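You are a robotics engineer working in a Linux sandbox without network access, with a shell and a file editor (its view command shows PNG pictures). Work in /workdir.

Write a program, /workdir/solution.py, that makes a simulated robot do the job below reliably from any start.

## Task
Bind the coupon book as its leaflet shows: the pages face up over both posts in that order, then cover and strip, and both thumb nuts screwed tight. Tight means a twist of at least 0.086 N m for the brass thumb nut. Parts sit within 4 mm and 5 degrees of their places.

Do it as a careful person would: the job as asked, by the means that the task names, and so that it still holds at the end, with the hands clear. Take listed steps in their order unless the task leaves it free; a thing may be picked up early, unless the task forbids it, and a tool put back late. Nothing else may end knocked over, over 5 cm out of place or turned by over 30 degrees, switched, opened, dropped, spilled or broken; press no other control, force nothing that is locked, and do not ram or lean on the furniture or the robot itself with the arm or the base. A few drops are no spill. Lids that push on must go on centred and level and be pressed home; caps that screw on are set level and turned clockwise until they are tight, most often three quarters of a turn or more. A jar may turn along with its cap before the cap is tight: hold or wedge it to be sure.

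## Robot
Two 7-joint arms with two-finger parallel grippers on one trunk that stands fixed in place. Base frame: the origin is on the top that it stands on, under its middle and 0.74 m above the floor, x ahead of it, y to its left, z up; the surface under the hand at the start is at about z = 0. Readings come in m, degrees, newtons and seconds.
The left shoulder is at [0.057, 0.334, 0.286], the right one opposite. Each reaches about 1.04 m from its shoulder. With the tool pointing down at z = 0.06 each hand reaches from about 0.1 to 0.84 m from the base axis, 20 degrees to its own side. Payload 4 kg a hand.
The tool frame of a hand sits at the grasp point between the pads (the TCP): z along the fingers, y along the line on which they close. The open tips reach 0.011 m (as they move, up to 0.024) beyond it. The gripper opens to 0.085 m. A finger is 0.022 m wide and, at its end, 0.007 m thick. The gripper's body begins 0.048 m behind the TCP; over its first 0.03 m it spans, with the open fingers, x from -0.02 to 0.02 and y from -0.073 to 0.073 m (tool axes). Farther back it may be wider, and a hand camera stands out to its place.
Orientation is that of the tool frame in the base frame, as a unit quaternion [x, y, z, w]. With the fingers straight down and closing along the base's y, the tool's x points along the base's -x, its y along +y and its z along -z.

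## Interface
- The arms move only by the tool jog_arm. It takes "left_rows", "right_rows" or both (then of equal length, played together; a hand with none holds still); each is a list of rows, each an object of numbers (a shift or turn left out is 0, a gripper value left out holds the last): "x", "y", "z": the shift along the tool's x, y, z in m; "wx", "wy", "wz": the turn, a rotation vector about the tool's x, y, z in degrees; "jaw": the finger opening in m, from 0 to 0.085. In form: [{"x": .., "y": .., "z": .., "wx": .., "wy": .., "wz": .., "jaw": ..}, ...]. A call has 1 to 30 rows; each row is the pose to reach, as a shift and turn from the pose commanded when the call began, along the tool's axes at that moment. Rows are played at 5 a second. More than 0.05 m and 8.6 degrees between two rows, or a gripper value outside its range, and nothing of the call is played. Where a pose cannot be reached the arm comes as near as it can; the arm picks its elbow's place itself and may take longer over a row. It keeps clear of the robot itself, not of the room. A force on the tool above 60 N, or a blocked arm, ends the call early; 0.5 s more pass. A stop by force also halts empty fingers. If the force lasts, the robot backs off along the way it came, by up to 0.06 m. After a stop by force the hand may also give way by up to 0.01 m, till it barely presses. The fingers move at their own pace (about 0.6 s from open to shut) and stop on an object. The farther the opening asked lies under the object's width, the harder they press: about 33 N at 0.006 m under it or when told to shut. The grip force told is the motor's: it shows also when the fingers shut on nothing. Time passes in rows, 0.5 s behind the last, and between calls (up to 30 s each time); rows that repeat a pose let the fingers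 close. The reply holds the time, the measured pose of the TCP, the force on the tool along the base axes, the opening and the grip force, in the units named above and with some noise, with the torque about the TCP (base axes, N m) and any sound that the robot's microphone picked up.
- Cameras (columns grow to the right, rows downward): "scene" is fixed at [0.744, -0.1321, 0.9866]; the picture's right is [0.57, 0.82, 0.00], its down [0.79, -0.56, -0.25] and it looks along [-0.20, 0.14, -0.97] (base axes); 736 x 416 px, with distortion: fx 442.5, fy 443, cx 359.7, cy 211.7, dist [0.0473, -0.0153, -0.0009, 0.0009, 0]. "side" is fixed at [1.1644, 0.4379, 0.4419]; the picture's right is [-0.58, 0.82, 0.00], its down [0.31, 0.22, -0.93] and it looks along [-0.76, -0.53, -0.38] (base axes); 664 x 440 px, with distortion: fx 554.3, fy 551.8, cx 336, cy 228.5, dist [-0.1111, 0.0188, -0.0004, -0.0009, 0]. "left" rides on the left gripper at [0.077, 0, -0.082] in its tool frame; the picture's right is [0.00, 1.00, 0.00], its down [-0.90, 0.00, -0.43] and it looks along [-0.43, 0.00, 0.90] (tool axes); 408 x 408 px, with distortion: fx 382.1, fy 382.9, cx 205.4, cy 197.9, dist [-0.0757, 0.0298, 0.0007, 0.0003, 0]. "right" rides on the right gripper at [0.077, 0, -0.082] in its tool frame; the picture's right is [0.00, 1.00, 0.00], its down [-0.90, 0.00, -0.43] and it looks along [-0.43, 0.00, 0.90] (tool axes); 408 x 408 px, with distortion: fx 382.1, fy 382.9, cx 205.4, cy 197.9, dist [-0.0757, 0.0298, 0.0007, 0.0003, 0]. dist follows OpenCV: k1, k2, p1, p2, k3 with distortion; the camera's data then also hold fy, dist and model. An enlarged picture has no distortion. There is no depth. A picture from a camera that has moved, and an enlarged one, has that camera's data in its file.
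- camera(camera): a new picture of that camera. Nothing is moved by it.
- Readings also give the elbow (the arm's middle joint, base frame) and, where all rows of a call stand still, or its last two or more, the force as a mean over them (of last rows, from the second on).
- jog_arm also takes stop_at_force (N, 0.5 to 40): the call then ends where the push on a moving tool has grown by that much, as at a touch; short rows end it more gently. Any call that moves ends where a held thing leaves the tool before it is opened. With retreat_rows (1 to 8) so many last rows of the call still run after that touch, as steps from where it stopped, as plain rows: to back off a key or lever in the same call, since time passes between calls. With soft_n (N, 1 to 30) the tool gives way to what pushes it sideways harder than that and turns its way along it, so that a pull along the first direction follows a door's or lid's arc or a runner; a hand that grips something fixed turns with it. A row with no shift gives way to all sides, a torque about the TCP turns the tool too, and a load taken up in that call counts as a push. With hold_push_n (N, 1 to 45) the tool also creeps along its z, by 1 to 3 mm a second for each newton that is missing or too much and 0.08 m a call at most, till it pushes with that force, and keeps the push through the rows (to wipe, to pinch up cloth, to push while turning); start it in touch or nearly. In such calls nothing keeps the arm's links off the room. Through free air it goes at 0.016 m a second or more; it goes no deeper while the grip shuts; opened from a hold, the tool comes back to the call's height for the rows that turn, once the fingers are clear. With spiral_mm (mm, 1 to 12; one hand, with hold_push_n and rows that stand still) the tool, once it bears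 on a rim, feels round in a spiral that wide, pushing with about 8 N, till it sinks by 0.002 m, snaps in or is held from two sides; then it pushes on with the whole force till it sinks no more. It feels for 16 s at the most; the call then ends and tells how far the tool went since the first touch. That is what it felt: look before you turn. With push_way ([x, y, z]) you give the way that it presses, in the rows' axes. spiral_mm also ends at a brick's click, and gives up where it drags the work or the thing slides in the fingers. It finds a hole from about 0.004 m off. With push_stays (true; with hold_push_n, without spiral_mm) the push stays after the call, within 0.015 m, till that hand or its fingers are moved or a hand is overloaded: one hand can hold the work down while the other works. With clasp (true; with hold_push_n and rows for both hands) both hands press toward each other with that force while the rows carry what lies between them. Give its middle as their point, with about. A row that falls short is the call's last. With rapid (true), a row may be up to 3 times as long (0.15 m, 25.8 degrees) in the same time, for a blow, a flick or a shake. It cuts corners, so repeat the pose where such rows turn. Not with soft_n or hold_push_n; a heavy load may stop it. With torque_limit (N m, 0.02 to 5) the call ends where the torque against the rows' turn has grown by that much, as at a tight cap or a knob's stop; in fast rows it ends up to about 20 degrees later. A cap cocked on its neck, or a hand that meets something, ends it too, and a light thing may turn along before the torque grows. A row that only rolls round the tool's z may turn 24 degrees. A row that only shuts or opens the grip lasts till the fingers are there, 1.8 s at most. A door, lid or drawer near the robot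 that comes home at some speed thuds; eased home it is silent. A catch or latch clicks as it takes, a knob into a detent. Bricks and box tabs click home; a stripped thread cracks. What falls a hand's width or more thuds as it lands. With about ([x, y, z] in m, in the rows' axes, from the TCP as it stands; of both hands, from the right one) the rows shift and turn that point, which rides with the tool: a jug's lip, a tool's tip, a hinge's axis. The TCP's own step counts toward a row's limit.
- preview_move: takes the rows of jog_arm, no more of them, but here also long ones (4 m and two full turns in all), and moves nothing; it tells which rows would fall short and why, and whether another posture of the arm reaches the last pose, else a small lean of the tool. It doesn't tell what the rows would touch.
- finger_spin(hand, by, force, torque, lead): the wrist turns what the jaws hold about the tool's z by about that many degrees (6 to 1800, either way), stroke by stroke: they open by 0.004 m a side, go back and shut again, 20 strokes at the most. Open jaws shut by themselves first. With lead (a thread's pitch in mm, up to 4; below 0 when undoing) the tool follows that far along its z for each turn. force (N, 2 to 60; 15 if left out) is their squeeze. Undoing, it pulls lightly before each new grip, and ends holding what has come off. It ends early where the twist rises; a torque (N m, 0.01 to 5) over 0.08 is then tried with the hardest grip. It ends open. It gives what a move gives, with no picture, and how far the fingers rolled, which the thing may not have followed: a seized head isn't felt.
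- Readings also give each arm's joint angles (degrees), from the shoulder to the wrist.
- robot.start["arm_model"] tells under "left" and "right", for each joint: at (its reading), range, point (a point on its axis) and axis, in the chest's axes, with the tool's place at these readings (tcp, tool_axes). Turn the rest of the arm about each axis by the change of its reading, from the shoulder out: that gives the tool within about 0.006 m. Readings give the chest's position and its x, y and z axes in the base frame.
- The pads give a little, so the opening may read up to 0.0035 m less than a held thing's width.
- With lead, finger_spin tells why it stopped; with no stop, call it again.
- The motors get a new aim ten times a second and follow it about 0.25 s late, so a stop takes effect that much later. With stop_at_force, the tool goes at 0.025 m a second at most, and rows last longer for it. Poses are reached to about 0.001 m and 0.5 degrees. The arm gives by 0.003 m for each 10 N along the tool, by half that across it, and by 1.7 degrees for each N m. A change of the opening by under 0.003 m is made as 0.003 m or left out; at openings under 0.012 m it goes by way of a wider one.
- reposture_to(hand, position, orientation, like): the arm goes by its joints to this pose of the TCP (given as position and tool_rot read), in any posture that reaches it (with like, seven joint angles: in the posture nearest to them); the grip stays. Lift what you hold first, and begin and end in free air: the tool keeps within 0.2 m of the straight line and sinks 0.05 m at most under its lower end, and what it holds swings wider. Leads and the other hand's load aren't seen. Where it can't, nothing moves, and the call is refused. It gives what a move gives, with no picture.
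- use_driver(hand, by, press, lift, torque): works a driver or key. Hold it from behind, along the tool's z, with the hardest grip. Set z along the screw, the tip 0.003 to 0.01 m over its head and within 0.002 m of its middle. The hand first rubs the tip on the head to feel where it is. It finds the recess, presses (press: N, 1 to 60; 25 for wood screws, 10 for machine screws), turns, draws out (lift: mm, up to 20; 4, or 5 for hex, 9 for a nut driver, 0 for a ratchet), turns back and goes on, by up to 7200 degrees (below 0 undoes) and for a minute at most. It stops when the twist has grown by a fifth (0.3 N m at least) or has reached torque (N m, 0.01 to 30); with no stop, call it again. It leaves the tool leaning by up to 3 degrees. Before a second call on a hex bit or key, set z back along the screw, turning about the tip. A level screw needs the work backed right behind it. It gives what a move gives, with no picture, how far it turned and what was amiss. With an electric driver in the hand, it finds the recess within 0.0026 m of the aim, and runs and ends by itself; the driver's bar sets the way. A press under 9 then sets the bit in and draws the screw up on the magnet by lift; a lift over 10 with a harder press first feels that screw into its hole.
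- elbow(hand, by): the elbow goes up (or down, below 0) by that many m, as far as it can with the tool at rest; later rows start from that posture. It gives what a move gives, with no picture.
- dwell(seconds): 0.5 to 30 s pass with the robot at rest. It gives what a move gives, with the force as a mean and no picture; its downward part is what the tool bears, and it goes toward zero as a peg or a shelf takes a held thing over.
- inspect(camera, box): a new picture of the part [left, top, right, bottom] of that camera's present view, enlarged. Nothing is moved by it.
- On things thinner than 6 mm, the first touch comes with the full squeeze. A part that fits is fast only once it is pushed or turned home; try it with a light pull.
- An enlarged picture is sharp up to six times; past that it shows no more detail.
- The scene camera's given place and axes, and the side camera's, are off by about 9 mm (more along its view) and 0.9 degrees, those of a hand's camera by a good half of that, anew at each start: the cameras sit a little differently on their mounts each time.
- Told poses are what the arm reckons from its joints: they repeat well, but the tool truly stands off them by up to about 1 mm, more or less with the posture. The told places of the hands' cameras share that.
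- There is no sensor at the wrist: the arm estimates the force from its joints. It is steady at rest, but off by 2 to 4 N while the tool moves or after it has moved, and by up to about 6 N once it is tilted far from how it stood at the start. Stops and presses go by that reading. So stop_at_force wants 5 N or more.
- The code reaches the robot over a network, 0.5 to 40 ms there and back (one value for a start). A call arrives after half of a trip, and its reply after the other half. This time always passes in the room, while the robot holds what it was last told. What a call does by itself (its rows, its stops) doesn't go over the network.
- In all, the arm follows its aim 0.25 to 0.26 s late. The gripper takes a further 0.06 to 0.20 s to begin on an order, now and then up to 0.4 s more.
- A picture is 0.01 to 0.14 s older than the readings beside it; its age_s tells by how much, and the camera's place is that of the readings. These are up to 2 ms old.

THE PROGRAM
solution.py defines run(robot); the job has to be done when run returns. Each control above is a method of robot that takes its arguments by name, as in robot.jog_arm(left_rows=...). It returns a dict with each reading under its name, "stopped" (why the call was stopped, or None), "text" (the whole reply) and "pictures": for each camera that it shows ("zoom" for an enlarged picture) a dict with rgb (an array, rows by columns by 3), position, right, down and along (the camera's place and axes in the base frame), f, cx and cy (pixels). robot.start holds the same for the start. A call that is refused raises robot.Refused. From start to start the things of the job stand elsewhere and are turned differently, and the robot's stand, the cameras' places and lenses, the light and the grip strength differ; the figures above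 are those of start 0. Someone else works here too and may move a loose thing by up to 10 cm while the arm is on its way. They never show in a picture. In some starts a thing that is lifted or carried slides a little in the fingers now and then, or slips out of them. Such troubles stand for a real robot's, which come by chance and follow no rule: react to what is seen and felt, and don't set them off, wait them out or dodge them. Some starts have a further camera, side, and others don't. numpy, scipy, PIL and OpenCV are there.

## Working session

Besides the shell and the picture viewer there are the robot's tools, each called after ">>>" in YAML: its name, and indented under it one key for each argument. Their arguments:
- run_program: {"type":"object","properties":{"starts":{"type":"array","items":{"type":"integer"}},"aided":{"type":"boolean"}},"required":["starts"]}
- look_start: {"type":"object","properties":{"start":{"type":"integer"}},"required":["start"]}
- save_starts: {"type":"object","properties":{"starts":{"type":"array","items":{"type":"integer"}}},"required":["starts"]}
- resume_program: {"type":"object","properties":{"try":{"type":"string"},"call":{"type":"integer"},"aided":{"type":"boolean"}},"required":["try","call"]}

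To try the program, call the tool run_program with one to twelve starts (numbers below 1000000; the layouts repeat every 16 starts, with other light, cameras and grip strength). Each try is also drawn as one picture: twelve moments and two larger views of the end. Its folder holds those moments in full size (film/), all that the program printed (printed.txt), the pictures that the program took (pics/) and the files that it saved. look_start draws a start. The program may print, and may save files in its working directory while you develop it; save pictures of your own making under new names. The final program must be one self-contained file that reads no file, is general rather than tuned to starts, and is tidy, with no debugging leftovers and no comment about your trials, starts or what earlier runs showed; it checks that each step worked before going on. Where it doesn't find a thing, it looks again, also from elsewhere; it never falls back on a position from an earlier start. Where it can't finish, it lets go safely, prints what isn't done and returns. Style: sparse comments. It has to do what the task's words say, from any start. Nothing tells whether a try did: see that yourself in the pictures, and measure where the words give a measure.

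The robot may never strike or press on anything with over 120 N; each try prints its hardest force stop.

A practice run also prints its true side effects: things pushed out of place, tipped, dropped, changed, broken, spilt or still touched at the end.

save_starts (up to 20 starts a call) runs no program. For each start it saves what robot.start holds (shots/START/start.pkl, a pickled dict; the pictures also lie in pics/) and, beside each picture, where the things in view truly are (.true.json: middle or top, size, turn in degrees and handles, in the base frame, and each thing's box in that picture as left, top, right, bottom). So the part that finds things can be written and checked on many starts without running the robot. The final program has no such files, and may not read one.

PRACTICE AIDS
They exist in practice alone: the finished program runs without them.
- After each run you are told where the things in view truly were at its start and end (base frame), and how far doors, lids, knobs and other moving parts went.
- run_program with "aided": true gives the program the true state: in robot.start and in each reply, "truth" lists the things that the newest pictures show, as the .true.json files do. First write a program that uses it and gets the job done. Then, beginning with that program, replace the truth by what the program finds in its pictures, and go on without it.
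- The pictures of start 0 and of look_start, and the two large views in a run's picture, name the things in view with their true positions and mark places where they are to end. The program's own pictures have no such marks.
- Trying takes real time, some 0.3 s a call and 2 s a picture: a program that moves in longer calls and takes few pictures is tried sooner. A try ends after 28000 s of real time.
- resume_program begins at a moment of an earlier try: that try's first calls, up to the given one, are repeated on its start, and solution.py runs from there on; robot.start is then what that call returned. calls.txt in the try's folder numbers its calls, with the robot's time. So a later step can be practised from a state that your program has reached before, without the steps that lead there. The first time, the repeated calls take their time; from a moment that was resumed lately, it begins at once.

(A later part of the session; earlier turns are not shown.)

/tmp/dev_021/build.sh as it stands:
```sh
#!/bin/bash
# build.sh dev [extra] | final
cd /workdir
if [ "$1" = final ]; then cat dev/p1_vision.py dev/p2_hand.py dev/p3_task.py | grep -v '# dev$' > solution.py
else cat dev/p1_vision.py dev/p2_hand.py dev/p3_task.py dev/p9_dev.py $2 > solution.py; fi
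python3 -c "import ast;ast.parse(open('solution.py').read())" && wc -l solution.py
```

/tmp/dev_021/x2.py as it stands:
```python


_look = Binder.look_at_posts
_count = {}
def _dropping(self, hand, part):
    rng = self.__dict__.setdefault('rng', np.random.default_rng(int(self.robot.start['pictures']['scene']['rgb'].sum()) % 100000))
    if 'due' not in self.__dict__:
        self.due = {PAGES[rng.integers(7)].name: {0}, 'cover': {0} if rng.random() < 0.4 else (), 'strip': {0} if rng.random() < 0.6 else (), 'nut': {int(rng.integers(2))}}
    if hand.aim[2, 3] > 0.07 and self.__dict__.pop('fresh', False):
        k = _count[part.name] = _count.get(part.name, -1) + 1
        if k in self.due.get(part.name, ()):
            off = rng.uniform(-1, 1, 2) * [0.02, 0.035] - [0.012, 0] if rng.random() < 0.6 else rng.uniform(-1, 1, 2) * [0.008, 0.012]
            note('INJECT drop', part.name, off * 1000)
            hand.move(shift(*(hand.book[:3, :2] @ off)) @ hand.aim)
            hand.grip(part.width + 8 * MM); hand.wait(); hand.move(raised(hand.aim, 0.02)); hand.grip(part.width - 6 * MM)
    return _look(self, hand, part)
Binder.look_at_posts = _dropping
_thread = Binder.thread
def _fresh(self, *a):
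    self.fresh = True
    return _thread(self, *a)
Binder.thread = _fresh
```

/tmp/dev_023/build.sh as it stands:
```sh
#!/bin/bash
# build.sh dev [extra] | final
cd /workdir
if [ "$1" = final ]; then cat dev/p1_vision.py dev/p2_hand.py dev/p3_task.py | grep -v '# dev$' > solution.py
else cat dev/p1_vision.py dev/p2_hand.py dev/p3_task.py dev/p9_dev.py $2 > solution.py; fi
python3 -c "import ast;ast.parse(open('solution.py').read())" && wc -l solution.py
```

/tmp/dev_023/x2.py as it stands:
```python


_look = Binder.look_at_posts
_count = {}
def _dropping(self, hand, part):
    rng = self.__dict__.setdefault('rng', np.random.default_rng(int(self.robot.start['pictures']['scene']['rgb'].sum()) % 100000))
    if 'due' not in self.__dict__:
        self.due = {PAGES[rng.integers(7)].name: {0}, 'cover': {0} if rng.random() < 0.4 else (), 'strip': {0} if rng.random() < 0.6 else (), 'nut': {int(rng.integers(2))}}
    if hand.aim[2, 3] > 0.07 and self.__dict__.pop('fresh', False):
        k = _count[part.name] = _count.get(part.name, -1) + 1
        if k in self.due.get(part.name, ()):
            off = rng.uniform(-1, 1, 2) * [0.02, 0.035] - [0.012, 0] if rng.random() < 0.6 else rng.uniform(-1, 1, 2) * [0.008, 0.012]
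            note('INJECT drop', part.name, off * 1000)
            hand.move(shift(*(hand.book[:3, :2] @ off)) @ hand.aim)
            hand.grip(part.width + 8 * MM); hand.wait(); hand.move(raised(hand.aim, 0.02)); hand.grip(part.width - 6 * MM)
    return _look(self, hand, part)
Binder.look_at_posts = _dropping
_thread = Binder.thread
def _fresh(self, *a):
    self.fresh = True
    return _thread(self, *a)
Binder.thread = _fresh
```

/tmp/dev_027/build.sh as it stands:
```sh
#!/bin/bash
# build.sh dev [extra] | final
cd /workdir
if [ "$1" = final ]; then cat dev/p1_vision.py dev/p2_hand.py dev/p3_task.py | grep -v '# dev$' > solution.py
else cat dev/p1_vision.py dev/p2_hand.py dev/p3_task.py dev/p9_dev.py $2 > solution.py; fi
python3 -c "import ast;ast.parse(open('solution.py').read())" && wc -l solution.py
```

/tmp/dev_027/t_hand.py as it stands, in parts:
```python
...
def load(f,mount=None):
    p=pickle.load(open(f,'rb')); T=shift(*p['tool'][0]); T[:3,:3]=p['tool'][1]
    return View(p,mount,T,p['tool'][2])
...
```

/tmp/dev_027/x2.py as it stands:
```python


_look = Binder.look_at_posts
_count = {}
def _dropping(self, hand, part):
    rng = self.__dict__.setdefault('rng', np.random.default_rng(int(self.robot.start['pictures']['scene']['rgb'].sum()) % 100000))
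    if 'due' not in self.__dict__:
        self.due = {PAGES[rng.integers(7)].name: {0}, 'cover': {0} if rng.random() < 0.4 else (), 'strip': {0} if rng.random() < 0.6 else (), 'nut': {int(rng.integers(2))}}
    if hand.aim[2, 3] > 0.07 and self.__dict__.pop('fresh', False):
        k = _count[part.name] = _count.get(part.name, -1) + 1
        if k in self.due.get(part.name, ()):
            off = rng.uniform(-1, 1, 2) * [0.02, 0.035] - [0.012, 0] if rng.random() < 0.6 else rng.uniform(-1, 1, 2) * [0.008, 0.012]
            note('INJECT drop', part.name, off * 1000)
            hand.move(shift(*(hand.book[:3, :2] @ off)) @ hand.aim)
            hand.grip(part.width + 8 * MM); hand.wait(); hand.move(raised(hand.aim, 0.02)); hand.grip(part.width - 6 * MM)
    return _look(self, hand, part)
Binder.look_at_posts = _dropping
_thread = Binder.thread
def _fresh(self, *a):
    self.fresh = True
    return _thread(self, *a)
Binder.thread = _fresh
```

```bash
cd /workdir; cat dev/p1_vision.py; rm -rf /tmp/dev_027; cp -r dev /tmp/dev_027
```

```text
"""Bind the coupon book: pages, cover and strip over the two posts, then both thumb nuts."""
import itertools
from collections import namedtuple

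import cv2
import numpy as np
from scipy.optimize import least_squares
from scipy.spatial.transform import Rotation

MM = 0.001
BOARD_TOP, JIG_TOP, BATTEN_TOP = 9 * MM, 13 * MM, 18 * MM
WIDTH, HOLE_Y, HOLE_X = 56 * MM, 19 * MM, 60 * MM
POST_HEIGHT, POST_RADIUS, POST_THREAD, POST_TAPER, POST_FLAT = 36 * MM, 2.5 * MM, 7.5 * MM, 1.2 * MM, 1.5 * MM
NUT_RADIUS, NUT_HEIGHT, NUT_BODY = 7.5 * MM, 12 * MM, 11.4 * MM


# ---------------------------------------------------------------- poses

def shift(x=0.0, y=0.0, z=0.0):
    T = np.eye(4)
    T[:3, 3] = x, y, z
    return T


def turn(axis, degrees):
    T = np.eye(4)
    T[:3, :3] = Rotation.from_euler(axis, degrees, degrees=True).as_matrix()
    return T


def twist(v):
    T = shift(*v[:3])
    T[:3, :3] = cv2.Rodrigues(np.asarray(v[3:], float))[0]
    return T


def untwist(T):
    return np.r_[T[:3, 3], Rotation.from_matrix(T[:3, :3]).as_rotvec()]


def inverse(T):
    return np.linalg.inv(T)


def apply(T, points):
    return np.asarray(points, float) @ T[:3, :3].T + T[:3, 3]


def level(xy, z, yaw):
    return shift(xy[0], xy[1], z) @ turn('z', yaw)


def heading(T, axis=0):
    return np.degrees(np.arctan2(T[1, axis], T[0, axis]))


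def lean(T):
    return np.degrees(np.arccos(np.clip(T[2, 2], -1, 1)))


def wrap(degrees):
    return (degrees + 180) % 360 - 180


def apart(a, b):
    return float(np.hypot(a[0] - b[0], a[1] - b[1]))


def ramp(x, low, high):
    return np.clip((x - low) / (high - low), 0, 1)


# ---------------------------------------------------------------- parts

def circle(x, y, radius, count):
    t = np.arange(count) * 2 * np.pi / count
    return np.c_[x + radius * np.cos(t), y + radius * np.sin(t)]


def rectangle(length, width, spacing, corner=3.5 * MM):
    """Points along the straight sides, with their outward normals."""
    points, normals = [], []
    for normal, half, side in (((1, 0), length, width), ((0, 1), width, length)):
        along = np.linspace(corner - side / 2, side / 2 - corner, int(side / spacing))
        for n in np.array(normal) * [[1], [-1]]:
            points.append(n * half / 2 + along[:, None] * n[::-1])
            normals.append(np.tile(n, (len(along), 1)))
    return np.vstack(points), np.vstack(normals).astype(float)


def at_height(points, z):
    return np.c_[points, np.full(len(points), z)]


def heart(count=40):
    t = (np.arange(count) + 0.5) * 2 * np.pi / count
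    up = 13 * np.cos(t) - 5 * np.cos(2 * t) - 2 * np.cos(3 * t) - np.cos(4 * t)
    return np.c_[11.6 + 1.05 * up, 16.8 * np.sin(t) ** 3] * MM


def outline(hull, eye, count):
    """Points and tangents of a convex body's outline, running the same way round from any side."""
    sight = eye - hull.mean(0)
    across = np.linalg.svd(sight[None])[2][1:]
    across[1] = np.cross(across[0], sight) / np.linalg.norm(sight)
    rays = hull - eye
    flat = rays @ across.T / -(rays @ sight)[:, None]
    loop = hull[cv2.convexHull(flat.astype(np.float32), returnPoints=False)[:, 0]]
    loop = np.vstack([loop, loop[:1]])
    run = np.r_[0, np.cumsum(np.linalg.norm(np.diff(loop, axis=0) @ across.T, axis=1))]
    at = np.linspace(0, run[-1], count, endpoint=False)
    points = np.column_stack([np.interp(at, run, loop[:, k]) for k in range(3)])
    return points, np.roll(points, -1, 0) - np.roll(points, 1, 0)


def tone(hsv, hue, spread, saturation):
    near = np.exp(-(wrap(hsv[..., 0] - hue) / spread) ** 4)
    return near * ramp(hsv[..., 1], 0.55 * saturation, saturation) * ramp(hsv[..., 2], 0.03, 0.1)


class Plate:
    """A flat part with two holes. Its frame: x toward the holes' end, z out of its face."""
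    signed, width = False, WIDTH

    def __init__(self, name, colour, length=140 * MM, thick=2 * MM, hole_x=HOLE_X, hole=2.9 * MM, mark=None):
        self.name, self.colour, self.mark = name, colour, mark
        self.length, self.thick = length, thick
        self.holes = np.array([[hole_x, -HOLE_Y, 0], [hole_x, HOLE_Y, 0]])
        self.hull = np.array(list(itertools.product((-0.5, 0.5), repeat=3))) * [length, WIDTH, thick]
        self.rim, self.normal = rectangle(length, WIDTH, 2 * MM if length < WIDTH else 4 * MM)
        for centre in self.holes if hole else ():
            self.rim = np.vstack([self.rim, circle(*centre[:2], hole, 12)])
            self.normal = np.vstack([self.normal, -circle(0, 0, 1, 12)])
        self.outer = np.arange(len(self.rim)) < len(self.rim) - (24 if hole else 0)

    def channels(self, view):
        return view.rgb

    def edges(self, eye, pixel):
        """Points and tangents of the edges that show cleanly from the eye."""
        face = np.sign(eye[2]) * self.thick / 2
        facing = ((eye[:2] - self.rim) * self.normal).sum(1)
        wall = self.thick * facing / np.linalg.norm(eye) / pixel
        near, far = (wall < 0.5) | (wall > 3.5), (wall > 3.5) & self.outer
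        if abs(eye[2]) < 0.15 * np.linalg.norm(eye):
            near = far
        tangent = self.normal[:, ::-1] * [-1, 1]
        points = [at_height(self.rim[near], face), at_height(self.rim[far], -face)]
        tangents = [tangent[near], tangent[far]]
        if self.mark is not None:
            points.append(at_height(self.mark, face))
            tangents.append(np.roll(self.mark, -1, 0) - np.roll(self.mark, 1, 0))
        return np.vstack(points), at_height(np.vstack(tangents), 0)

    def box(self, x, y, grow=0.0):
        return (abs(x) < self.length / 2 + grow) & (abs(y) < WIDTH / 2 + grow)

    def margin(self, x, y):
        return self.box(x, y, 9 * MM) & ~self.box(x, y)


class Page(Plate):
    reach, cell, yaws, enough = 85 * MM, 2.5 * MM, range(0, 360, 6), 0.5

    def __init__(self, name, *colour):
        super().__init__(name, colour, mark=circle(17.7 * MM, 0, 18.7 * MM, 30))

    def tests(self, x, y):
        r = np.hypot(x - 17.7 * MM, y)
        body, disc = self.box(x, y) & (r > 20 * MM), (r > 12 * MM) & (r < 17.5 * MM)
        yield (0, body, 0.75), (0, disc, -0.3), (1, disc, 0.25), (0, self.margin(x, y), -0.7)

    def layers(self, hsv):
        own = tone(hsv, *self.colour)
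        return [own, 1 - ramp(hsv[..., 1], 0.15, 0.35)]


class Cover(Plate):
    reach, cell, yaws, enough = 85 * MM, 2.5 * MM, range(0, 360, 6), 0.5

    def __init__(self):
        super().__init__('cover', None, thick=3 * MM, mark=heart())

    def tests(self, x, y):
        r = np.hypot(x - 11.5 * MM, y)
        body = self.box(x, y) & (r > 20 * MM)
        yield (0, r < 11 * MM, 0.5), (0, body, -1.0), (1, body, 0.25), (2, body, 1.2), (2, self.margin(x, y), -1.2)

    def layers(self, hsv):
        pale = 1 - ramp(hsv[..., 1], 0.2, 0.4)
        return [tone(hsv, 355, 22, 0.45), pale, np.log(hsv[..., 2] * (1 - hsv[..., 1]) + 0.02).clip(-1.0, 0) * 0.6]


class Back(Plate):
    reach, cell, yaws, enough = 85 * MM, 2.5 * MM, range(0, 180, 6), 0.5

    def __init__(self):
        super().__init__('back', (36, 12, 0.45), thick=3 * MM, hole=0)
        # The corners lie in the jig's blocks.
        free = (abs(self.rim[:, 0]) < 50 * MM) | (abs(self.rim[:, 1]) < 12 * MM)
        self.rim, self.normal = self.rim[free], self.normal[free]

    def edges(self, eye, pixel):
        return at_height(self.rim, self.thick / 2), at_height(self.normal[:, ::-1] * [-1, 1], 0)

    def tests(self, x, y):
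        yield (0, self.box(x, y), 0.6), (0, (abs(x) < 36 * MM) & (abs(y) < 18 * MM), 0.4), (0, self.margin(x, y), -0.8)

    def layers(self, hsv):
        return [tone(hsv, *self.colour)]


class Posts(Back):
    """The bare back with its posts, or the threaded ends of some posts alone."""

    def __init__(self, ends=None):
        super().__init__()
        self.bare, top = ends is None, POST_HEIGHT - self.thick / 2
        self.tips = self.holes[[0, 1] if self.bare else ends] + [0, 0, top]
        self.foot = self.thick / 2 if self.bare else top - POST_THREAD
        profile = ((POST_RADIUS, self.foot), (POST_RADIUS, top - POST_TAPER), (POST_FLAT, top))
        self.hulls = [np.vstack([at_height(circle(x, y, r, 24), z) for r, z in profile]) for x, y, _ in self.tips]

    def edges(self, eye, pixel):
        pairs = [outline(hull, eye, 40) for hull in self.hulls]
        pairs += [(hull[-24::2], np.roll(hull[-24::2], -1, 0) - np.roll(hull[-24::2], 1, 0)) for hull in self.hulls]
        pairs += [super().edges(eye, pixel)] * self.bare
        points, tangents = (np.vstack(half) for half in zip(*pairs))
        real = self.bare | (points[:, 2] > self.foot + 0.1 * MM)
        return points[real], tangents[real]


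class Strip(Plate):
    reach, cell, yaws, enough = 38 * MM, 1.25 * MM, range(0, 180, 10), 0.3

    def __init__(self):
        super().__init__('strip', None, length=16 * MM, thick=8 * MM, hole_x=0.0)

    def channels(self, view):
        return 18 * np.sqrt(view.rgb + 4)

    def tests(self, x, y):
        body = (abs(x) < 4 * MM) & (abs(y) < 25 * MM)
        yield (0, body, 1.0), (0, (abs(x) > 10 * MM) & (abs(x) < 16 * MM) & (abs(y) < 25 * MM), -1.0)
        for end in (-y, y):
            yield (0, body, 0.5), (0, body & (end > 15 * MM), 0.5), (0, (abs(x) < 4 * MM) & (end > 32 * MM), -1.0)

    def layers(self, hsv):
        red, green, _ = np.moveaxis(cv2.cvtColor(hsv, cv2.COLOR_HSV2RGB) + 0.03, -1, 0)
        brown = np.clip(2.5 * np.log(red / green), 0, 1.3) * ramp(wrap(hsv[..., 0]), -3, 7)
        return [brown * (1 - 0.3 * np.log(2 * green)).clip(0.9, 1.7)]


class Nut:
    """A knurled cap nut. Its frame: z toward the closed end."""
    name, signed, thick, width = 'nut', True, NUT_HEIGHT, 2 * NUT_RADIUS
    reach, cell, yaws, enough = 17 * MM, 1.25 * MM, [0], 0.15
    holes = np.zeros((1, 3))

    def __init__(self):
        profile = ((6.45 * MM, NUT_BODY / 2), (7.4 * MM, NUT_BODY / 2 - MM))
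        self.hull = np.vstack([at_height(circle(0, 0, r, 48), end * z) for r, z in profile for end in (-1, 1)])

    def channels(self, view):
        green, blue = view.rgb[..., 1], view.rgb[..., 2]
        return (200 * (green - blue) / (green + blue + 12))[..., None]

    def edges(self, eye, pixel):
        return outline(self.hull, eye, 48)

    def tests(self, x, y):
        r = np.hypot(x, y)
        yield (0, r < 8 * MM, 1.0), (0, (r > 11 * MM) & (r < 16 * MM), -1.0)

    def layers(self, hsv):
        yellow = hsv[..., 1] * np.exp(-(wrap(hsv[..., 0] - 45) / 26) ** 4)
        return [ramp(yellow, 0.15, 0.8) * ramp(hsv[..., 2], 0.03, 0.12)]


# Bottom to top, as the leaflet has them: name, hue, its spread, least saturation.
PAGES = [Page('purple page', 287, 42, 0.25), Page('blue page', 216, 22, 0.28), Page('teal page', 172, 24, 0.25),
         Page('green page', 108, 34, 0.27), Page('yellow page', 56, 14, 0.3), Page('orange page', 29, 13, 0.5),
         Page('red page', 359, 14, 0.5)]
COVER, BACK, STRIP, NUT = Cover(), Back(), Strip(), Nut()
SMALL = (STRIP, NUT)


# ---------------------------------------------------------------- seeing

def tip_reach(jaw):
    """How far the fingertips stand beyond the TCP at this opening."""
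    return np.sqrt(0.0568 ** 2 - (jaw / 2 - 0.0053) ** 2) - 0.0319


def balanced(rgb):
    """Take out the colour cast, going by the grey things in the picture."""
    pixels = rgb[::4, ::4].reshape(-1, 3)
    top = pixels.max(1)
    grey = pixels[(top > 70) & (top < 245) & (pixels.min(1) > 0.74 * top)]
    if len(grey) < 0.03 * len(pixels):
        return rgb
    cast = np.median(grey / grey.mean(1, keepdims=True), axis=0)
    blown = ramp(rgb.max(2, keepdims=True), 225, 252)
    return (rgb * (blown + (1 - blown) * cast.min() / cast)).astype(np.float32)


class View:
    """An undistorted picture. mount is the hand camera's correction, shared by all its views."""

    def __init__(self, picture, mount=None, tool=None, jaw=None):
        self.rgb = balanced(cv2.GaussianBlur(picture['rgb'].astype(np.float32), (0, 0), 0.7))
        self.f, self.centre = picture['f'], np.array([picture['cx'], picture['cy']])
        self.told = shift(*picture['position'])
        self.told[:3, :3] = np.column_stack([picture[k] for k in ('right', 'down', 'along')])
        self.mount = np.zeros(6) if mount is None else mount
        self.tool, self.jaw, self.cache = tool, jaw, {}

    @property
    def pose(self):
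        return self.told @ twist(self.mount)

    def project(self, points):
        q = apply(inverse(self.pose), points)
        return self.centre + self.f * q[..., :2] / np.maximum(q[..., 2:], 1e-3)

    def slide(self, T, z):
        """The pose moved along the camera's ray to the height z."""
        ray = T[:3, 3] - self.pose[:3, 3]
        return shift(*(ray * (z - T[2, 3]) / ray[2])) @ T

    def sample(self, image, pixels):
        pixels = pixels.astype(np.float32)
        values = cv2.remap(image, pixels[..., 0], pixels[..., 1], cv2.INTER_LINEAR, borderMode=cv2.BORDER_REPLICATE)
        return values.reshape(*pixels.shape[:2], -1)

    def framed(self, pixels, margin=0.0):
        return ((pixels >= margin) & (pixels <= np.array(self.rgb.shape[1::-1]) - 1 - margin)).all(-1)

    def behind_fingers(self, points):
        if self.tool is None:
            return np.zeros(len(points), bool)
        to_tool = inverse(self.tool)
        eye = apply(to_tool, self.pose[:3, 3])
        x, y, z = (eye + np.linspace(0.3, 1, 30)[:, None, None] * (apply(to_tool, points) - eye)).T
        return ((abs(x) < 13 * MM) & (abs(y) > self.jaw / 2 - 1.5 * MM) & (z < tip_reach(self.jaw) + 2 * MM)).any(1)

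    def match(self, part, T, reach):
        """Pair the part's edge points with the strongest picture edge across each, within reach."""
        eye = apply(inverse(T), self.pose[:3, 3])
        pixel = np.linalg.norm(eye) / self.f
        points, tangents = part.edges(eye, pixel)
        world = apply(T, points)
        uv = self.project(world)
        along = self.project(apply(T, points + 0.001 * tangents)) - uv
        normal = along[:, ::-1] * [1, -1] / (np.linalg.norm(along, axis=1, keepdims=True) + 1e-12)
        keep = self.framed(uv, 4) & ~self.behind_fingers(world)
        if keep.sum() < 8:
            return None
        points, uv, normal = points[keep], uv[keep], normal[keep]
        if part.name not in self.cache:
            self.cache[part.name] = np.ascontiguousarray(part.channels(self))
        span = max(2, round(reach / pixel))
        steps = np.arange(-span - 2, span + 2.1, 0.5)
        line = uv[:, None] + steps[:, None] * normal[:, None]
        side = normal[:, None, ::-1] * [1, -1]
        profile = sum(self.sample(self.cache[part.name], line + k * side) for k in (-1.5, 0, 1.5)) / 3
        change = profile[:, 4:] - profile[:, :-4]
        slope = -change[..., 0] if part.signed else np.linalg.norm(change, axis=2)
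        steps, mid = steps[3:-3], slope[:, 1:-1]
        peak = (mid >= slope[:, :-2]) & (mid > slope[:, 2:]) & (mid > 0)
        worth = np.where(peak, np.sqrt(abs(mid)) * np.exp(-0.5 * (steps / span) ** 2), 0)
        rows, best = np.arange(len(uv)), worth.argmax(1)
        a, b, c = (slope[rows, best + k] for k in range(3))
        offset = steps[best] + 0.25 * np.clip((a - c) / np.minimum(a - 2 * b + c, -1e-6), -1, 1)
        weight = np.where(peak[rows, best], ramp(b, 5, 22), 0)
        return points, uv + offset[:, None] * normal, normal * pixel, weight

    def spot(self, part, centre, span, z, allowed=None, count=1, cell=None):
        """Best colour matches of the part, lying level at height z: a list of (score, pose).

        The score is that of the part's weakest test; a test weighs the means of (layer, region, weight).
        """
        cell = cell or part.cell
        half = int((span + part.reach) / cell)
        x, y = np.meshgrid(*[np.arange(-half, half + 1) * cell] * 2)
        ground = np.stack([x + centre[0], y + centre[1], np.full_like(x, z)], -1)
        pixels = self.project(ground)
        hsv = cv2.cvtColor(self.sample(self.rgb, pixels) / 255, cv2.COLOR_RGB2HSV)
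        layers = [layer.astype(np.float32) for layer in part.layers(hsv)]
        size = int(part.reach / cell)
        kx, ky = np.meshgrid(*[np.arange(-size, size + 1) * cell] * 2)
        score, yaws = np.full(x.shape, -9.0), np.zeros(x.shape)
        for yaw in part.yaws:
            c, s = np.cos(np.radians(yaw)), np.sin(np.radians(yaw))
            total = np.inf
            for test in part.tests(c * kx + s * ky, c * ky - s * kx):
                kernels = {}
                for layer, region, weight in test:
                    kernels[layer] = kernels.get(layer, 0) + weight * region / region.sum()
                total = np.minimum(total, sum(cv2.filter2D(layers[k], -1, kernels[k]) for k in kernels))
            yaws[total > score] = yaw
            score = np.maximum(score, total)
        score[(np.maximum(abs(x), abs(y)) > span) | ~self.framed(pixels)] = -9
        if allowed is not None:
            score[~allowed(ground)] = -9
        found = []
        for _ in range(count):
            at = np.unravel_index(score.argmax(), score.shape)
            if score[at] > part.enough:
                found.append((score[at], level(ground[at], z, yaws[at])))
            score[np.hypot(x - x[at], y - y[at]) < 0.8 * part.reach] = -9
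        return found


def fit(part, T, views, reaches=(4, 3, 2, 1, 0.7), slack=(10, 10, 10, 6, 6, 15), calibrate=False):
    """Lay the part's edges on the pictures. Gives its pose and the share of the edges that were met.

    reaches are in mm; slack is the pose's doubt along and about the part's axes (mm, degrees).
    With calibrate, the views' common camera mount is fitted as well.
    """
    doubt = np.array(slack) * np.repeat([MM, np.pi / 180], 3)
    x, mount = np.zeros(6), views[0].mount
    if calibrate:
        x, doubt = np.r_[x, mount], np.r_[doubt, [6 * MM] * 3, [0.012] * 3]

    def misfit(x, matches):
        if calibrate:
            mount[:] = x[6:]
        P = T @ twist(x[:6])
        return np.concatenate([((view.project(apply(P, m[0])) - m[1]) * m[2]).sum(1) for view, m in matches])

    for reach in np.array(reaches) * MM:
        matches = [(view, view.match(part, T @ twist(x[:6]), reach)) for view in views]
        matches = [pair for pair in matches if pair[1] is not None]
        if not matches:
            return T, 0.0
        weight = np.concatenate([m[3] for _, m in matches])
        error = misfit(x, matches)
        jacobian = np.column_stack([(misfit(x + step, matches) - error) / 1e-5 for step in np.eye(len(x)) * 1e-5])
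        step = np.zeros(len(x))
        for scale in (0.6 * reach, 0.4 * reach, 0.25 * reach, 0.25 * reach):
            w = weight / (1 + ((error + jacobian @ step) / scale) ** 2) ** 2 / (2 * scale) ** 2
            step = -np.linalg.solve(jacobian.T @ (w[:, None] * jacobian) + np.diag(doubt ** -2.0),
                                    jacobian.T @ (w * error) + x / doubt ** 2)
        x = x + step
        error = misfit(x, matches)
    return T @ twist(x[:6]), float(np.mean(weight * np.exp(-(error / (0.4 * MM)) ** 2)))
```

```bash
cd /workdir; dev/build.sh dev dev/x2.py
```

```text
1553 solution.py
```

>>> run_program:
  starts: [66,64,7,69]

```text
start 66: the program ran to its end; ended at 1185 s after 566 calls; force stops 0; side effects: none; picture: runs/027_start66/film.png
truly, at the start (base frame, m): purple coupon page middle [0.389, 0.225, 0.019], turned 88.0 degrees; blue coupon page middle [0.555, -0.12, 0.019], turned 93.0 degrees; teal coupon page middle [0.556, 0.32, 0.019], turned 92.0 degrees; green coupon page middle [0.388, -0.025, 0.019], turned 87.0 degrees; yellow coupon page middle [0.556, 0.225, 0.019], turned 87.0 degrees; orange coupon page middle [0.388, -0.12, 0.019], turned 92.0 degrees; red coupon page middle [0.389, 0.32, 0.019], turned 93.0 degrees; cream heart cover middle [0.552, -0.025, 0.02], turned 92.0 degrees; walnut binding strip middle [0.628, 0.089, 0.013], turned 73.0 degrees; brass thumb nut middle [0.543, 0.127, 0.015], turned -4.0 degrees; brass thumb nut middle [0.564, 0.41, 0.015], turned 165.0 degrees; coupon book leaflet middle [0.176, 0.037, 0.133], turned 95.0 degrees; coupon book back middle [0.44, 0.1, 0.027], turned 90.0 degrees; coupon book board middle [0.47, 0.1, 0.009], turned 90.0 degrees
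truly, at the end (base frame, m): purple coupon page middle [0.444, 0.102, 0.013], turned 91.0 degrees; blue coupon page middle [0.444, 0.101, 0.015], turned 91.0 degrees; teal coupon page middle [0.444, 0.101, 0.017], turned 91.0 degrees; green coupon page middle [0.444, 0.102, 0.019], turned 91.0 degrees; yellow coupon page middle [0.444, 0.1, 0.021], turned 91.0 degrees; orange coupon page middle [0.444, 0.101, 0.023], turned 91.0 degrees; red coupon page middle [0.444, 0.101, 0.025], turned 91.0 degrees; cream heart cover middle [0.44, 0.099, 0.027], turned 90.0 degrees; walnut binding strip middle [0.38, 0.099, 0.033], turned 89.0 degrees; brass thumb nut middle [0.38, 0.119, 0.043], turned 25.0 degrees; brass thumb nut middle [0.38, 0.081, 0.043], turned -170.0 degrees

start 64: the program ran to its end; ended at 1123 s after 512 calls; force stops 0; side effects: none; picture: runs/027_start64/film.png
truly, at the start (base frame, m): purple coupon page middle [0.504, 0.167, 0.019], turned 43.0 degrees; blue coupon page middle [0.379, -0.195, 0.019], turned 48.0 degrees; teal coupon page middle [0.69, 0.116, 0.019], turned 47.0 degrees; green coupon page middle [0.328, -0.01, 0.019], turned 42.0 degrees; yellow coupon page middle [0.622, 0.049, 0.019], turned 42.0 degrees; orange coupon page middle [0.261, -0.077, 0.019], turned 47.0 degrees; red coupon page middle [0.572, 0.235, 0.019], turned 48.0 degrees; cream heart cover middle [0.443, -0.125, 0.02], turned 47.0 degrees; walnut binding strip middle [0.553, -0.109, 0.013], turned -66.0 degrees; brass thumb nut middle [0.488, -0.071, 0.015], turned 95.0 degrees; brass thumb nut middle [0.533, -0.013, 0.015], turned -31.0 degrees; coupon book leaflet middle [0.284, 0.242, 0.133], turned 47.0 degrees; coupon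 book board middle [0.474, 0.021, 0.009], turned 45.0 degrees; coupon book back middle [0.453, 0.042, 0.027], turned 45.0 degrees
truly, at the end (base frame, m): purple coupon page middle [0.456, 0.04, 0.013], turned 45.0 degrees; blue coupon page middle [0.455, 0.04, 0.015], turned 45.0 degrees; teal coupon page middle [0.455, 0.04, 0.017], turned 45.0 degrees; green coupon page middle [0.455, 0.039, 0.019], turned 45.0 degrees; yellow coupon page middle [0.455, 0.04, 0.021], turned 45.0 degrees; orange coupon page middle [0.455, 0.04, 0.023], turned 45.0 degrees; red coupon page middle [0.455, 0.04, 0.025], turned 45.0 degrees; cream heart cover middle [0.453, 0.042, 0.027], turned 45.0 degrees; walnut binding strip middle [0.41, 0.085, 0.033], turned -135.0 degrees; brass thumb nut middle [0.397, 0.071, 0.043], turned -12.0 degrees; brass thumb nut middle [0.424, 0.098, 0.043], turned 143.0 degrees; coupon book leaflet middle [0.284, 0.242, 0.133], turned 47.0 degrees

start 7: the program ran to its end; ended at 1429 s after 650 calls; force stops 0; side effects: none; picture: runs/027_start7/film.png
truly, at the start (base frame, m): purple coupon page middle [0.328, 0.009, 0.019], turned 133.0 degrees; blue coupon page middle [0.69, -0.116, 0.019], turned 138.0 degrees; teal coupon page middle [0.379, 0.195, 0.019], turned 137.0 degrees; green coupon page middle [0.505, -0.167, 0.019], turned 132.0 degrees; yellow coupon page middle [0.446, 0.127, 0.019], turned 132.0 degrees; orange coupon page middle [0.572, -0.234, 0.019], turned 137.0 degrees; red coupon page middle [0.26, 0.077, 0.019], turned 138.0 degrees; cream heart cover middle [0.62, -0.052, 0.02], turned 137.0 degrees; walnut binding strip middle [0.528, 0.085, 0.013], turned 83.0 degrees; brass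 thumb nut middle [0.762, -0.12, 0.015], turned -37.0 degrees; brass thumb nut middle [0.573, -0.019, 0.015], turned 95.0 degrees; coupon book back middle [0.453, -0.042, 0.027], turned 135.0 degrees; coupon book board middle [0.474, -0.021, 0.009], turned 135.0 degrees; coupon book leaflet middle [0.26, -0.226, 0.133], turned 133.0 degrees
truly, at the end (base frame, m): purple coupon page middle [0.454, -0.04, 0.013], turned 136.0 degrees; blue coupon page middle [0.454, -0.04, 0.015], turned 136.0 degrees; teal coupon page middle [0.454, -0.04, 0.017], turned 135.0 degrees; green coupon page middle [0.454, -0.04, 0.019], turned 136.0 degrees; yellow coupon page middle [0.454, -0.04, 0.021], turned 136.0 degrees; orange coupon page middle [0.454, -0.04, 0.023], turned 135.0 degrees; red coupon page middle [0.454, -0.04, 0.025], turned 136.0 degrees; cream heart cover middle [0.452, -0.043, 0.027], turned 135.0 degrees; walnut binding strip middle [0.409, -0.085, 0.033], turned 135.0 degrees; brass thumb nut middle [0.396, -0.072, 0.043], turned -168.0 degrees; brass thumb nut middle [0.423, -0.099, 0.043], turned 160.0 degrees; coupon book leaflet middle [0.26, -0.226, 0.133], turned 133.0 degrees

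start 69: the program ran to its end; ended at 1322 s after 638 calls; force stops 0; side effects: none; picture: runs/027_start69/film.png
truly, at the start (base frame, m): purple coupon page middle [0.504, 0.167, 0.019], turned 43.0 degrees; blue coupon page middle [0.379, -0.195, 0.019], turned 48.0 degrees; teal coupon page middle [0.69, 0.116, 0.019], turned 47.0 degrees; green coupon page middle [0.328, -0.01, 0.019], turned 42.0 degrees; yellow coupon page middle [0.622, 0.049, 0.019], turned 42.0 degrees; orange coupon page middle [0.261, -0.077, 0.019], turned 47.0 degrees; red coupon page middle [0.572, 0.235, 0.019], turned 48.0 degrees; cream heart cover middle [0.443, -0.125, 0.02], turned 47.0 degrees; walnut binding strip middle [0.601, -0.104, 0.008], turned 48.0 degrees; brass thumb nut middle [0.383, -0.281, 0.015], turned -104.0 degrees; brass thumb nut middle [0.462, -0.068, 0.015], turned 109.0 degrees; coupon book leaflet middle [0.269, 0.238, 0.133], turned 48.0 degrees; coupon book board middle [0.474, 0.021, 0.009], turned 45.0 degrees; coupon book back middle [0.453, 0.042, 0.027], turned 45.0 degrees
truly, at the end (base frame, m): purple coupon page middle [0.456, 0.04, 0.013], turned 45.0 degrees; blue coupon page middle [0.456, 0.04, 0.015], turned 45.0 degrees; teal coupon page middle [0.456, 0.04, 0.017], turned 45.0 degrees; green coupon page middle [0.456, 0.04, 0.019], turned 45.0 degrees; yellow coupon page middle [0.456, 0.04, 0.021], turned 45.0 degrees; orange coupon page middle [0.456, 0.04, 0.023], turned 45.0 degrees; red coupon page middle [0.456, 0.039, 0.025], turned 45.0 degrees; cream heart cover middle [0.454, 0.042, 0.027], turned 45.0 degrees; walnut binding strip middle [0.411, 0.085, 0.033], turned -135.0 degrees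; brass thumb nut middle [0.424, 0.098, 0.043], turned 157.0 degrees; brass thumb nut middle [0.397, 0.071, 0.043], turned 5.0 degrees; coupon book leaflet middle [0.269, 0.238, 0.133], turned 48.0 degrees
```

```bash
cd /workdir; for s in 66 64 7 69; do echo == $s; cat runs/027_start$s/printed.txt | head; grep -h "WATCH\|INJECT\|^places\|^lay\|^headroom\|^mount" runs/027_start$s/log.txt | cut -c1-200; done; python3 dev/t_arm.py 027 2>&1 | tail -20
```

```text
== 66
mount right [-2.12  1.28  5.77] [ 0.06 -0.02  0.18] [439.76  99.69  10.5 ] -179.906 0.773
mount left [-0.38 -4.13 14.73] [-0.06  0.52 -0.31] [439.91  99.15  10.5 ] -179.954 0.79
INJECT drop yellow page [ 0.  -4.1]
places [0.   0.34 0.37 1.17 8.39]
lay [505.62 -27.58  32.8 ] -178.052 -40.815 41.882
INJECT drop strip [-3.47 26.6 ]
INJECT drop nut [-30.43   3.19]
== 64
mount right [-0.91 -2.1  -2.08] [ 0.21  0.31 -0.03] [452.6   42.37  10.5 ] 134.762 0.706
mount left [-1.56  1.78  3.43] [-0.41 -0.11 -0.48] [452.44  42.06  10.5 ] 135.258 0.79
INJECT drop red page [ 7.52 -2.37]
INJECT drop nut [-2.09  0.82]
== 7
mount right [ -3.     1.28 -10.52] [-0.16  0.12 -0.37] [451.43 -43.82  10.5 ] -134.749 0.671
mount left [-3.19  1.47 -6.12] [-0.04  0.03  0.37] [451.53 -44.36  10.5 ] -134.871 0.621
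INJECT drop red page [2.86 1.03]
INJECT drop strip [-16.02 -20.54]
places [0.41 0.41 0.41 0.42 0.46 0.46 0.46 0.48]
lay [531.52  24.77  38.87] -74.871 68.037 39.97
headroom -9.46 [ 445.  -388.   386.1]
lay [545.63  38.95  38.87] -74.871 67.777 35.881
headroom -11.1 [ 449.1 -370.   382. ]
lay [559.74  53.12  38.87] -74.871 67.532 31.431
headroom -13.5 [ 452.9 -351.   376. ]
lay [581.    31.96  38.87] -74.871 70.199 28.768
headroom -14.66 [ 453.1 -361.1  373.1]
lay [510.26  45.94  38.87] -74.871 65.158 41.991
headroom -3.9 [ 442.  -360.1  400. ]
lay [524.37  60.11  38.87] -74.871 64.99 37.992
INJECT drop nut [  7.31 -10.92]
places [2.26 2.59 2.6  2.93 2.94 3.01 3.05 3.13]
lay [ 667.41 -277.45   32.38] 75.129 -110.164 18.852
headroom 1000.0 [ 312.  -666.1  247. ]
== 69
mount right [-0.92 -4.03 -1.26] [ 0.19 -0.41  0.59] [452.5   42.35  10.5 ] 134.642 0.791
mount left [ 2.43 -5.8   0.17] [0.1  0.29 0.26] [452.97  42.24  10.5 ] 135.119 0.647
INJECT drop teal page [-30.4  -17.15]
INJECT drop cover [  0.33 -14.28]
places [0.   0.02 0.04 0.04 0.06 0.13 0.33 0.35]
lay [540.81 -53.79  33.01] -134.881 15.041 687.794
INJECT drop strip [-24.11  -6.92]
INJECT drop nut [-11.29  -3.85]
027_start64 0
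     [117. 117. 198. 293. 290. 240.] left 653.36 149.66  29.87 [  -4.   68.  -52.   64. -128.  -69.   -2.] 192.6
     [174. 181. 182. 184. 146.  82.] left 539.31 263.28  33.23 [ -23.   58.  -54.   97. -124.  -56.  -11.] 367.6
     [146. 166. 225. 213. 135.  69.] left 298.56  22.24  32.79 [  19.   49.  -50.  116. -124.  -44.  -56.] 225.4
027_start66 2
     [ 93. 176. 357. 357. 281. 228.] left 506.68 -27.98  30.96 [  19.   60.  -41.   76. -139.  -59.  -68.] 460.4
     [105. 205. 252. 205. 167. 137.] left 396.58 100.05  43.3  [  23.   37.  -25.  124. -112.  -26. -105.] 319.9
     [178. 235. 247. 205. 128.  63.] right  344.46 -121.29   29.7  [   5.   45.  -45.  123. -123.  -37.  -89.] 347.8
027_start69 5
     [109. 116. 252. 320. 252. 158.] left 456.41  65.85  35.16 [  11.   64.  -50.   79. -136.  -77.  -23.] 233.3
     [167. 176. 192. 195. 157.  92.] left 540.11 263.32  30.64 [ -22.   57.  -52.   97. -126.  -55.  -10.] 383.4
     [417. 422. 297. 212. 135.  70.] right 228.55 -47.08  29.99 [  36.   38.  -32.  127. -134.  -26. -148.] 339.1
027_start7 7
     [ 92.  97. 242. 381. 381. 324.] right 559.74  53.12  85.   [  16.   69.  -62.   58. -123.  -80.   39.] 704.4
     [100.  97. 157. 216. 189. 124.] right 421.28 -99.76  65.86 [ -10.   75.  -88.  107. -104.  -84.   66.] 1176.2
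     [405. 409. 296. 213. 137.  73.] left 294.75 -22.18  30.49 [  32.   46.  -37.  110. -136.  -39. -139.] 109.9
```

>>> save_starts:
  starts: [123457,500002,999983,31337,777780,240014]

```text
shots/123457: start.pkl, pics/000_scene.true.json, pics/000_right.true.json, pics/000_left.true.json, pics/000_side.true.json
shots/500002: start.pkl, pics/000_scene.true.json, pics/000_right.true.json, pics/000_left.true.json, pics/000_side.true.json
shots/999983: start.pkl, pics/000_scene.true.json, pics/000_right.true.json, pics/000_left.true.json, pics/000_side.true.json
shots/31337: start.pkl, pics/000_scene.true.json, pics/000_right.true.json, pics/000_left.true.json, pics/000_side.true.json
shots/777780: start.pkl, pics/000_scene.true.json, pics/000_right.true.json, pics/000_left.true.json, pics/000_side.true.json
shots/240014: start.pkl, pics/000_scene.true.json, pics/000_right.true.json, pics/000_left.true.json, pics/000_side.true.json
```

View /workdir/runs/027_start7/film.png

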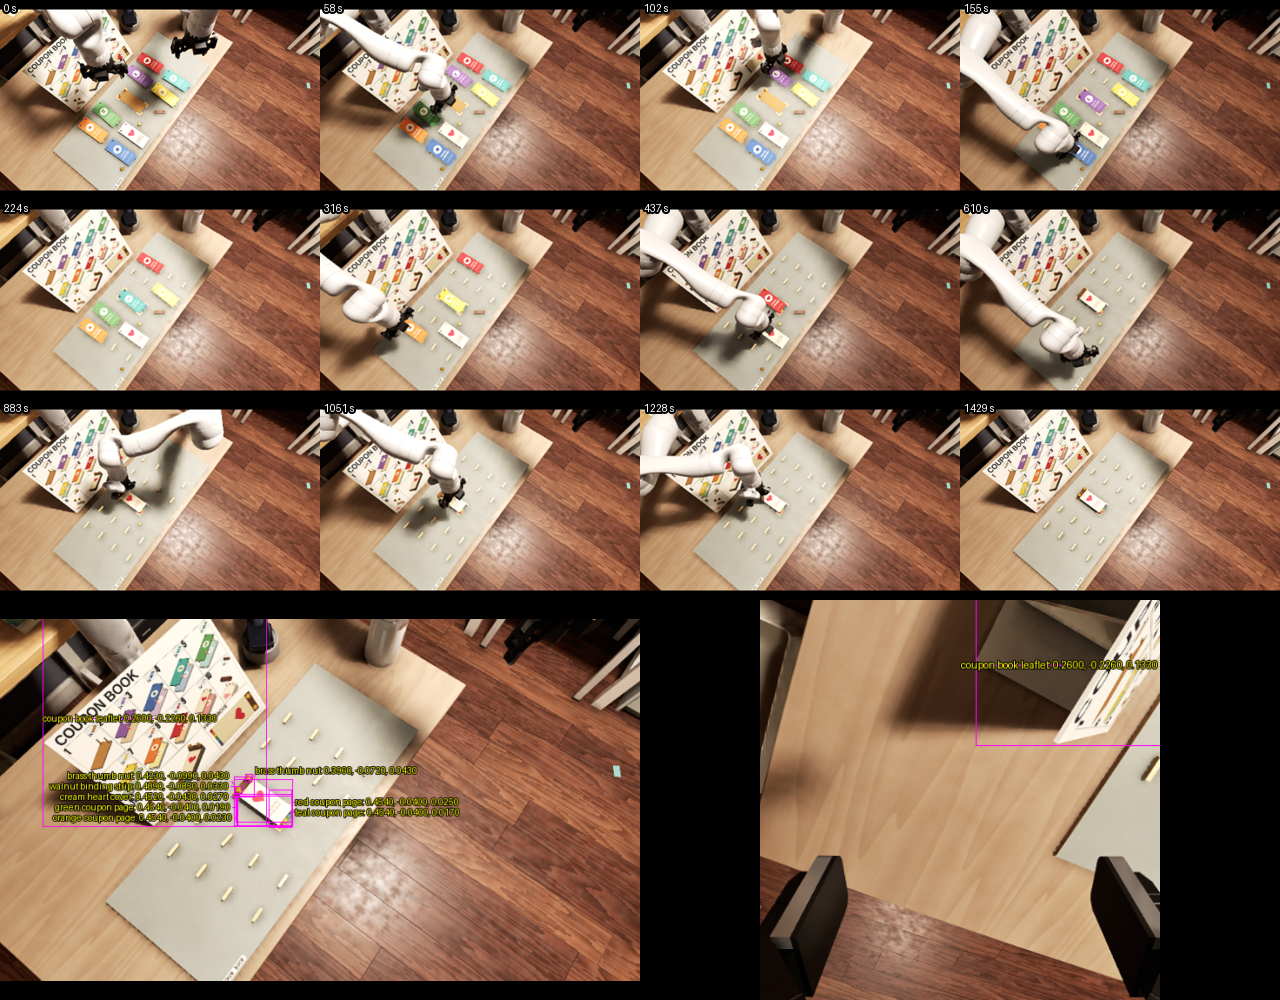

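```bash
cd /workdir; cat > /tmp/leaf.py <<'E'
import json, cv2, numpy as np, glob
tiles=[]
for s in (123457,500002,999983,31337,777780,240014):
    for cam in ('side','scene'):
        t=json.load(open(f'shots/{s}/pics/000_{cam}.true.json'))
        things=t if isinstance(t,list) else t.get('things',t)
        im=cv2.imread(f'shots/{s}/pics/000_{cam}.png')
        box=None
        for th in things:
            if 'leaflet' in json.dumps(th): box=[v for k,v in th.items() if 'box' in k][0]
        if box is None: tiles.append(np.zeros((400,400,3),np.uint8)); continue
        l,tp,r,b=[int(max(0,v)) for v in box]
        tiles.append(cv2.resize(im[tp:b,l:r],(400,400),interpolation=cv2.INTER_CUBIC))
cv2.imwrite('t.png',np.vstack([np.hstack(tiles[i:i+4]) for i in (0,4,8)]))
E
python3 /tmp/leaf.py || head -c 600 shots/123457/pics/000_scene.true.json
```

```text
(no output)
```

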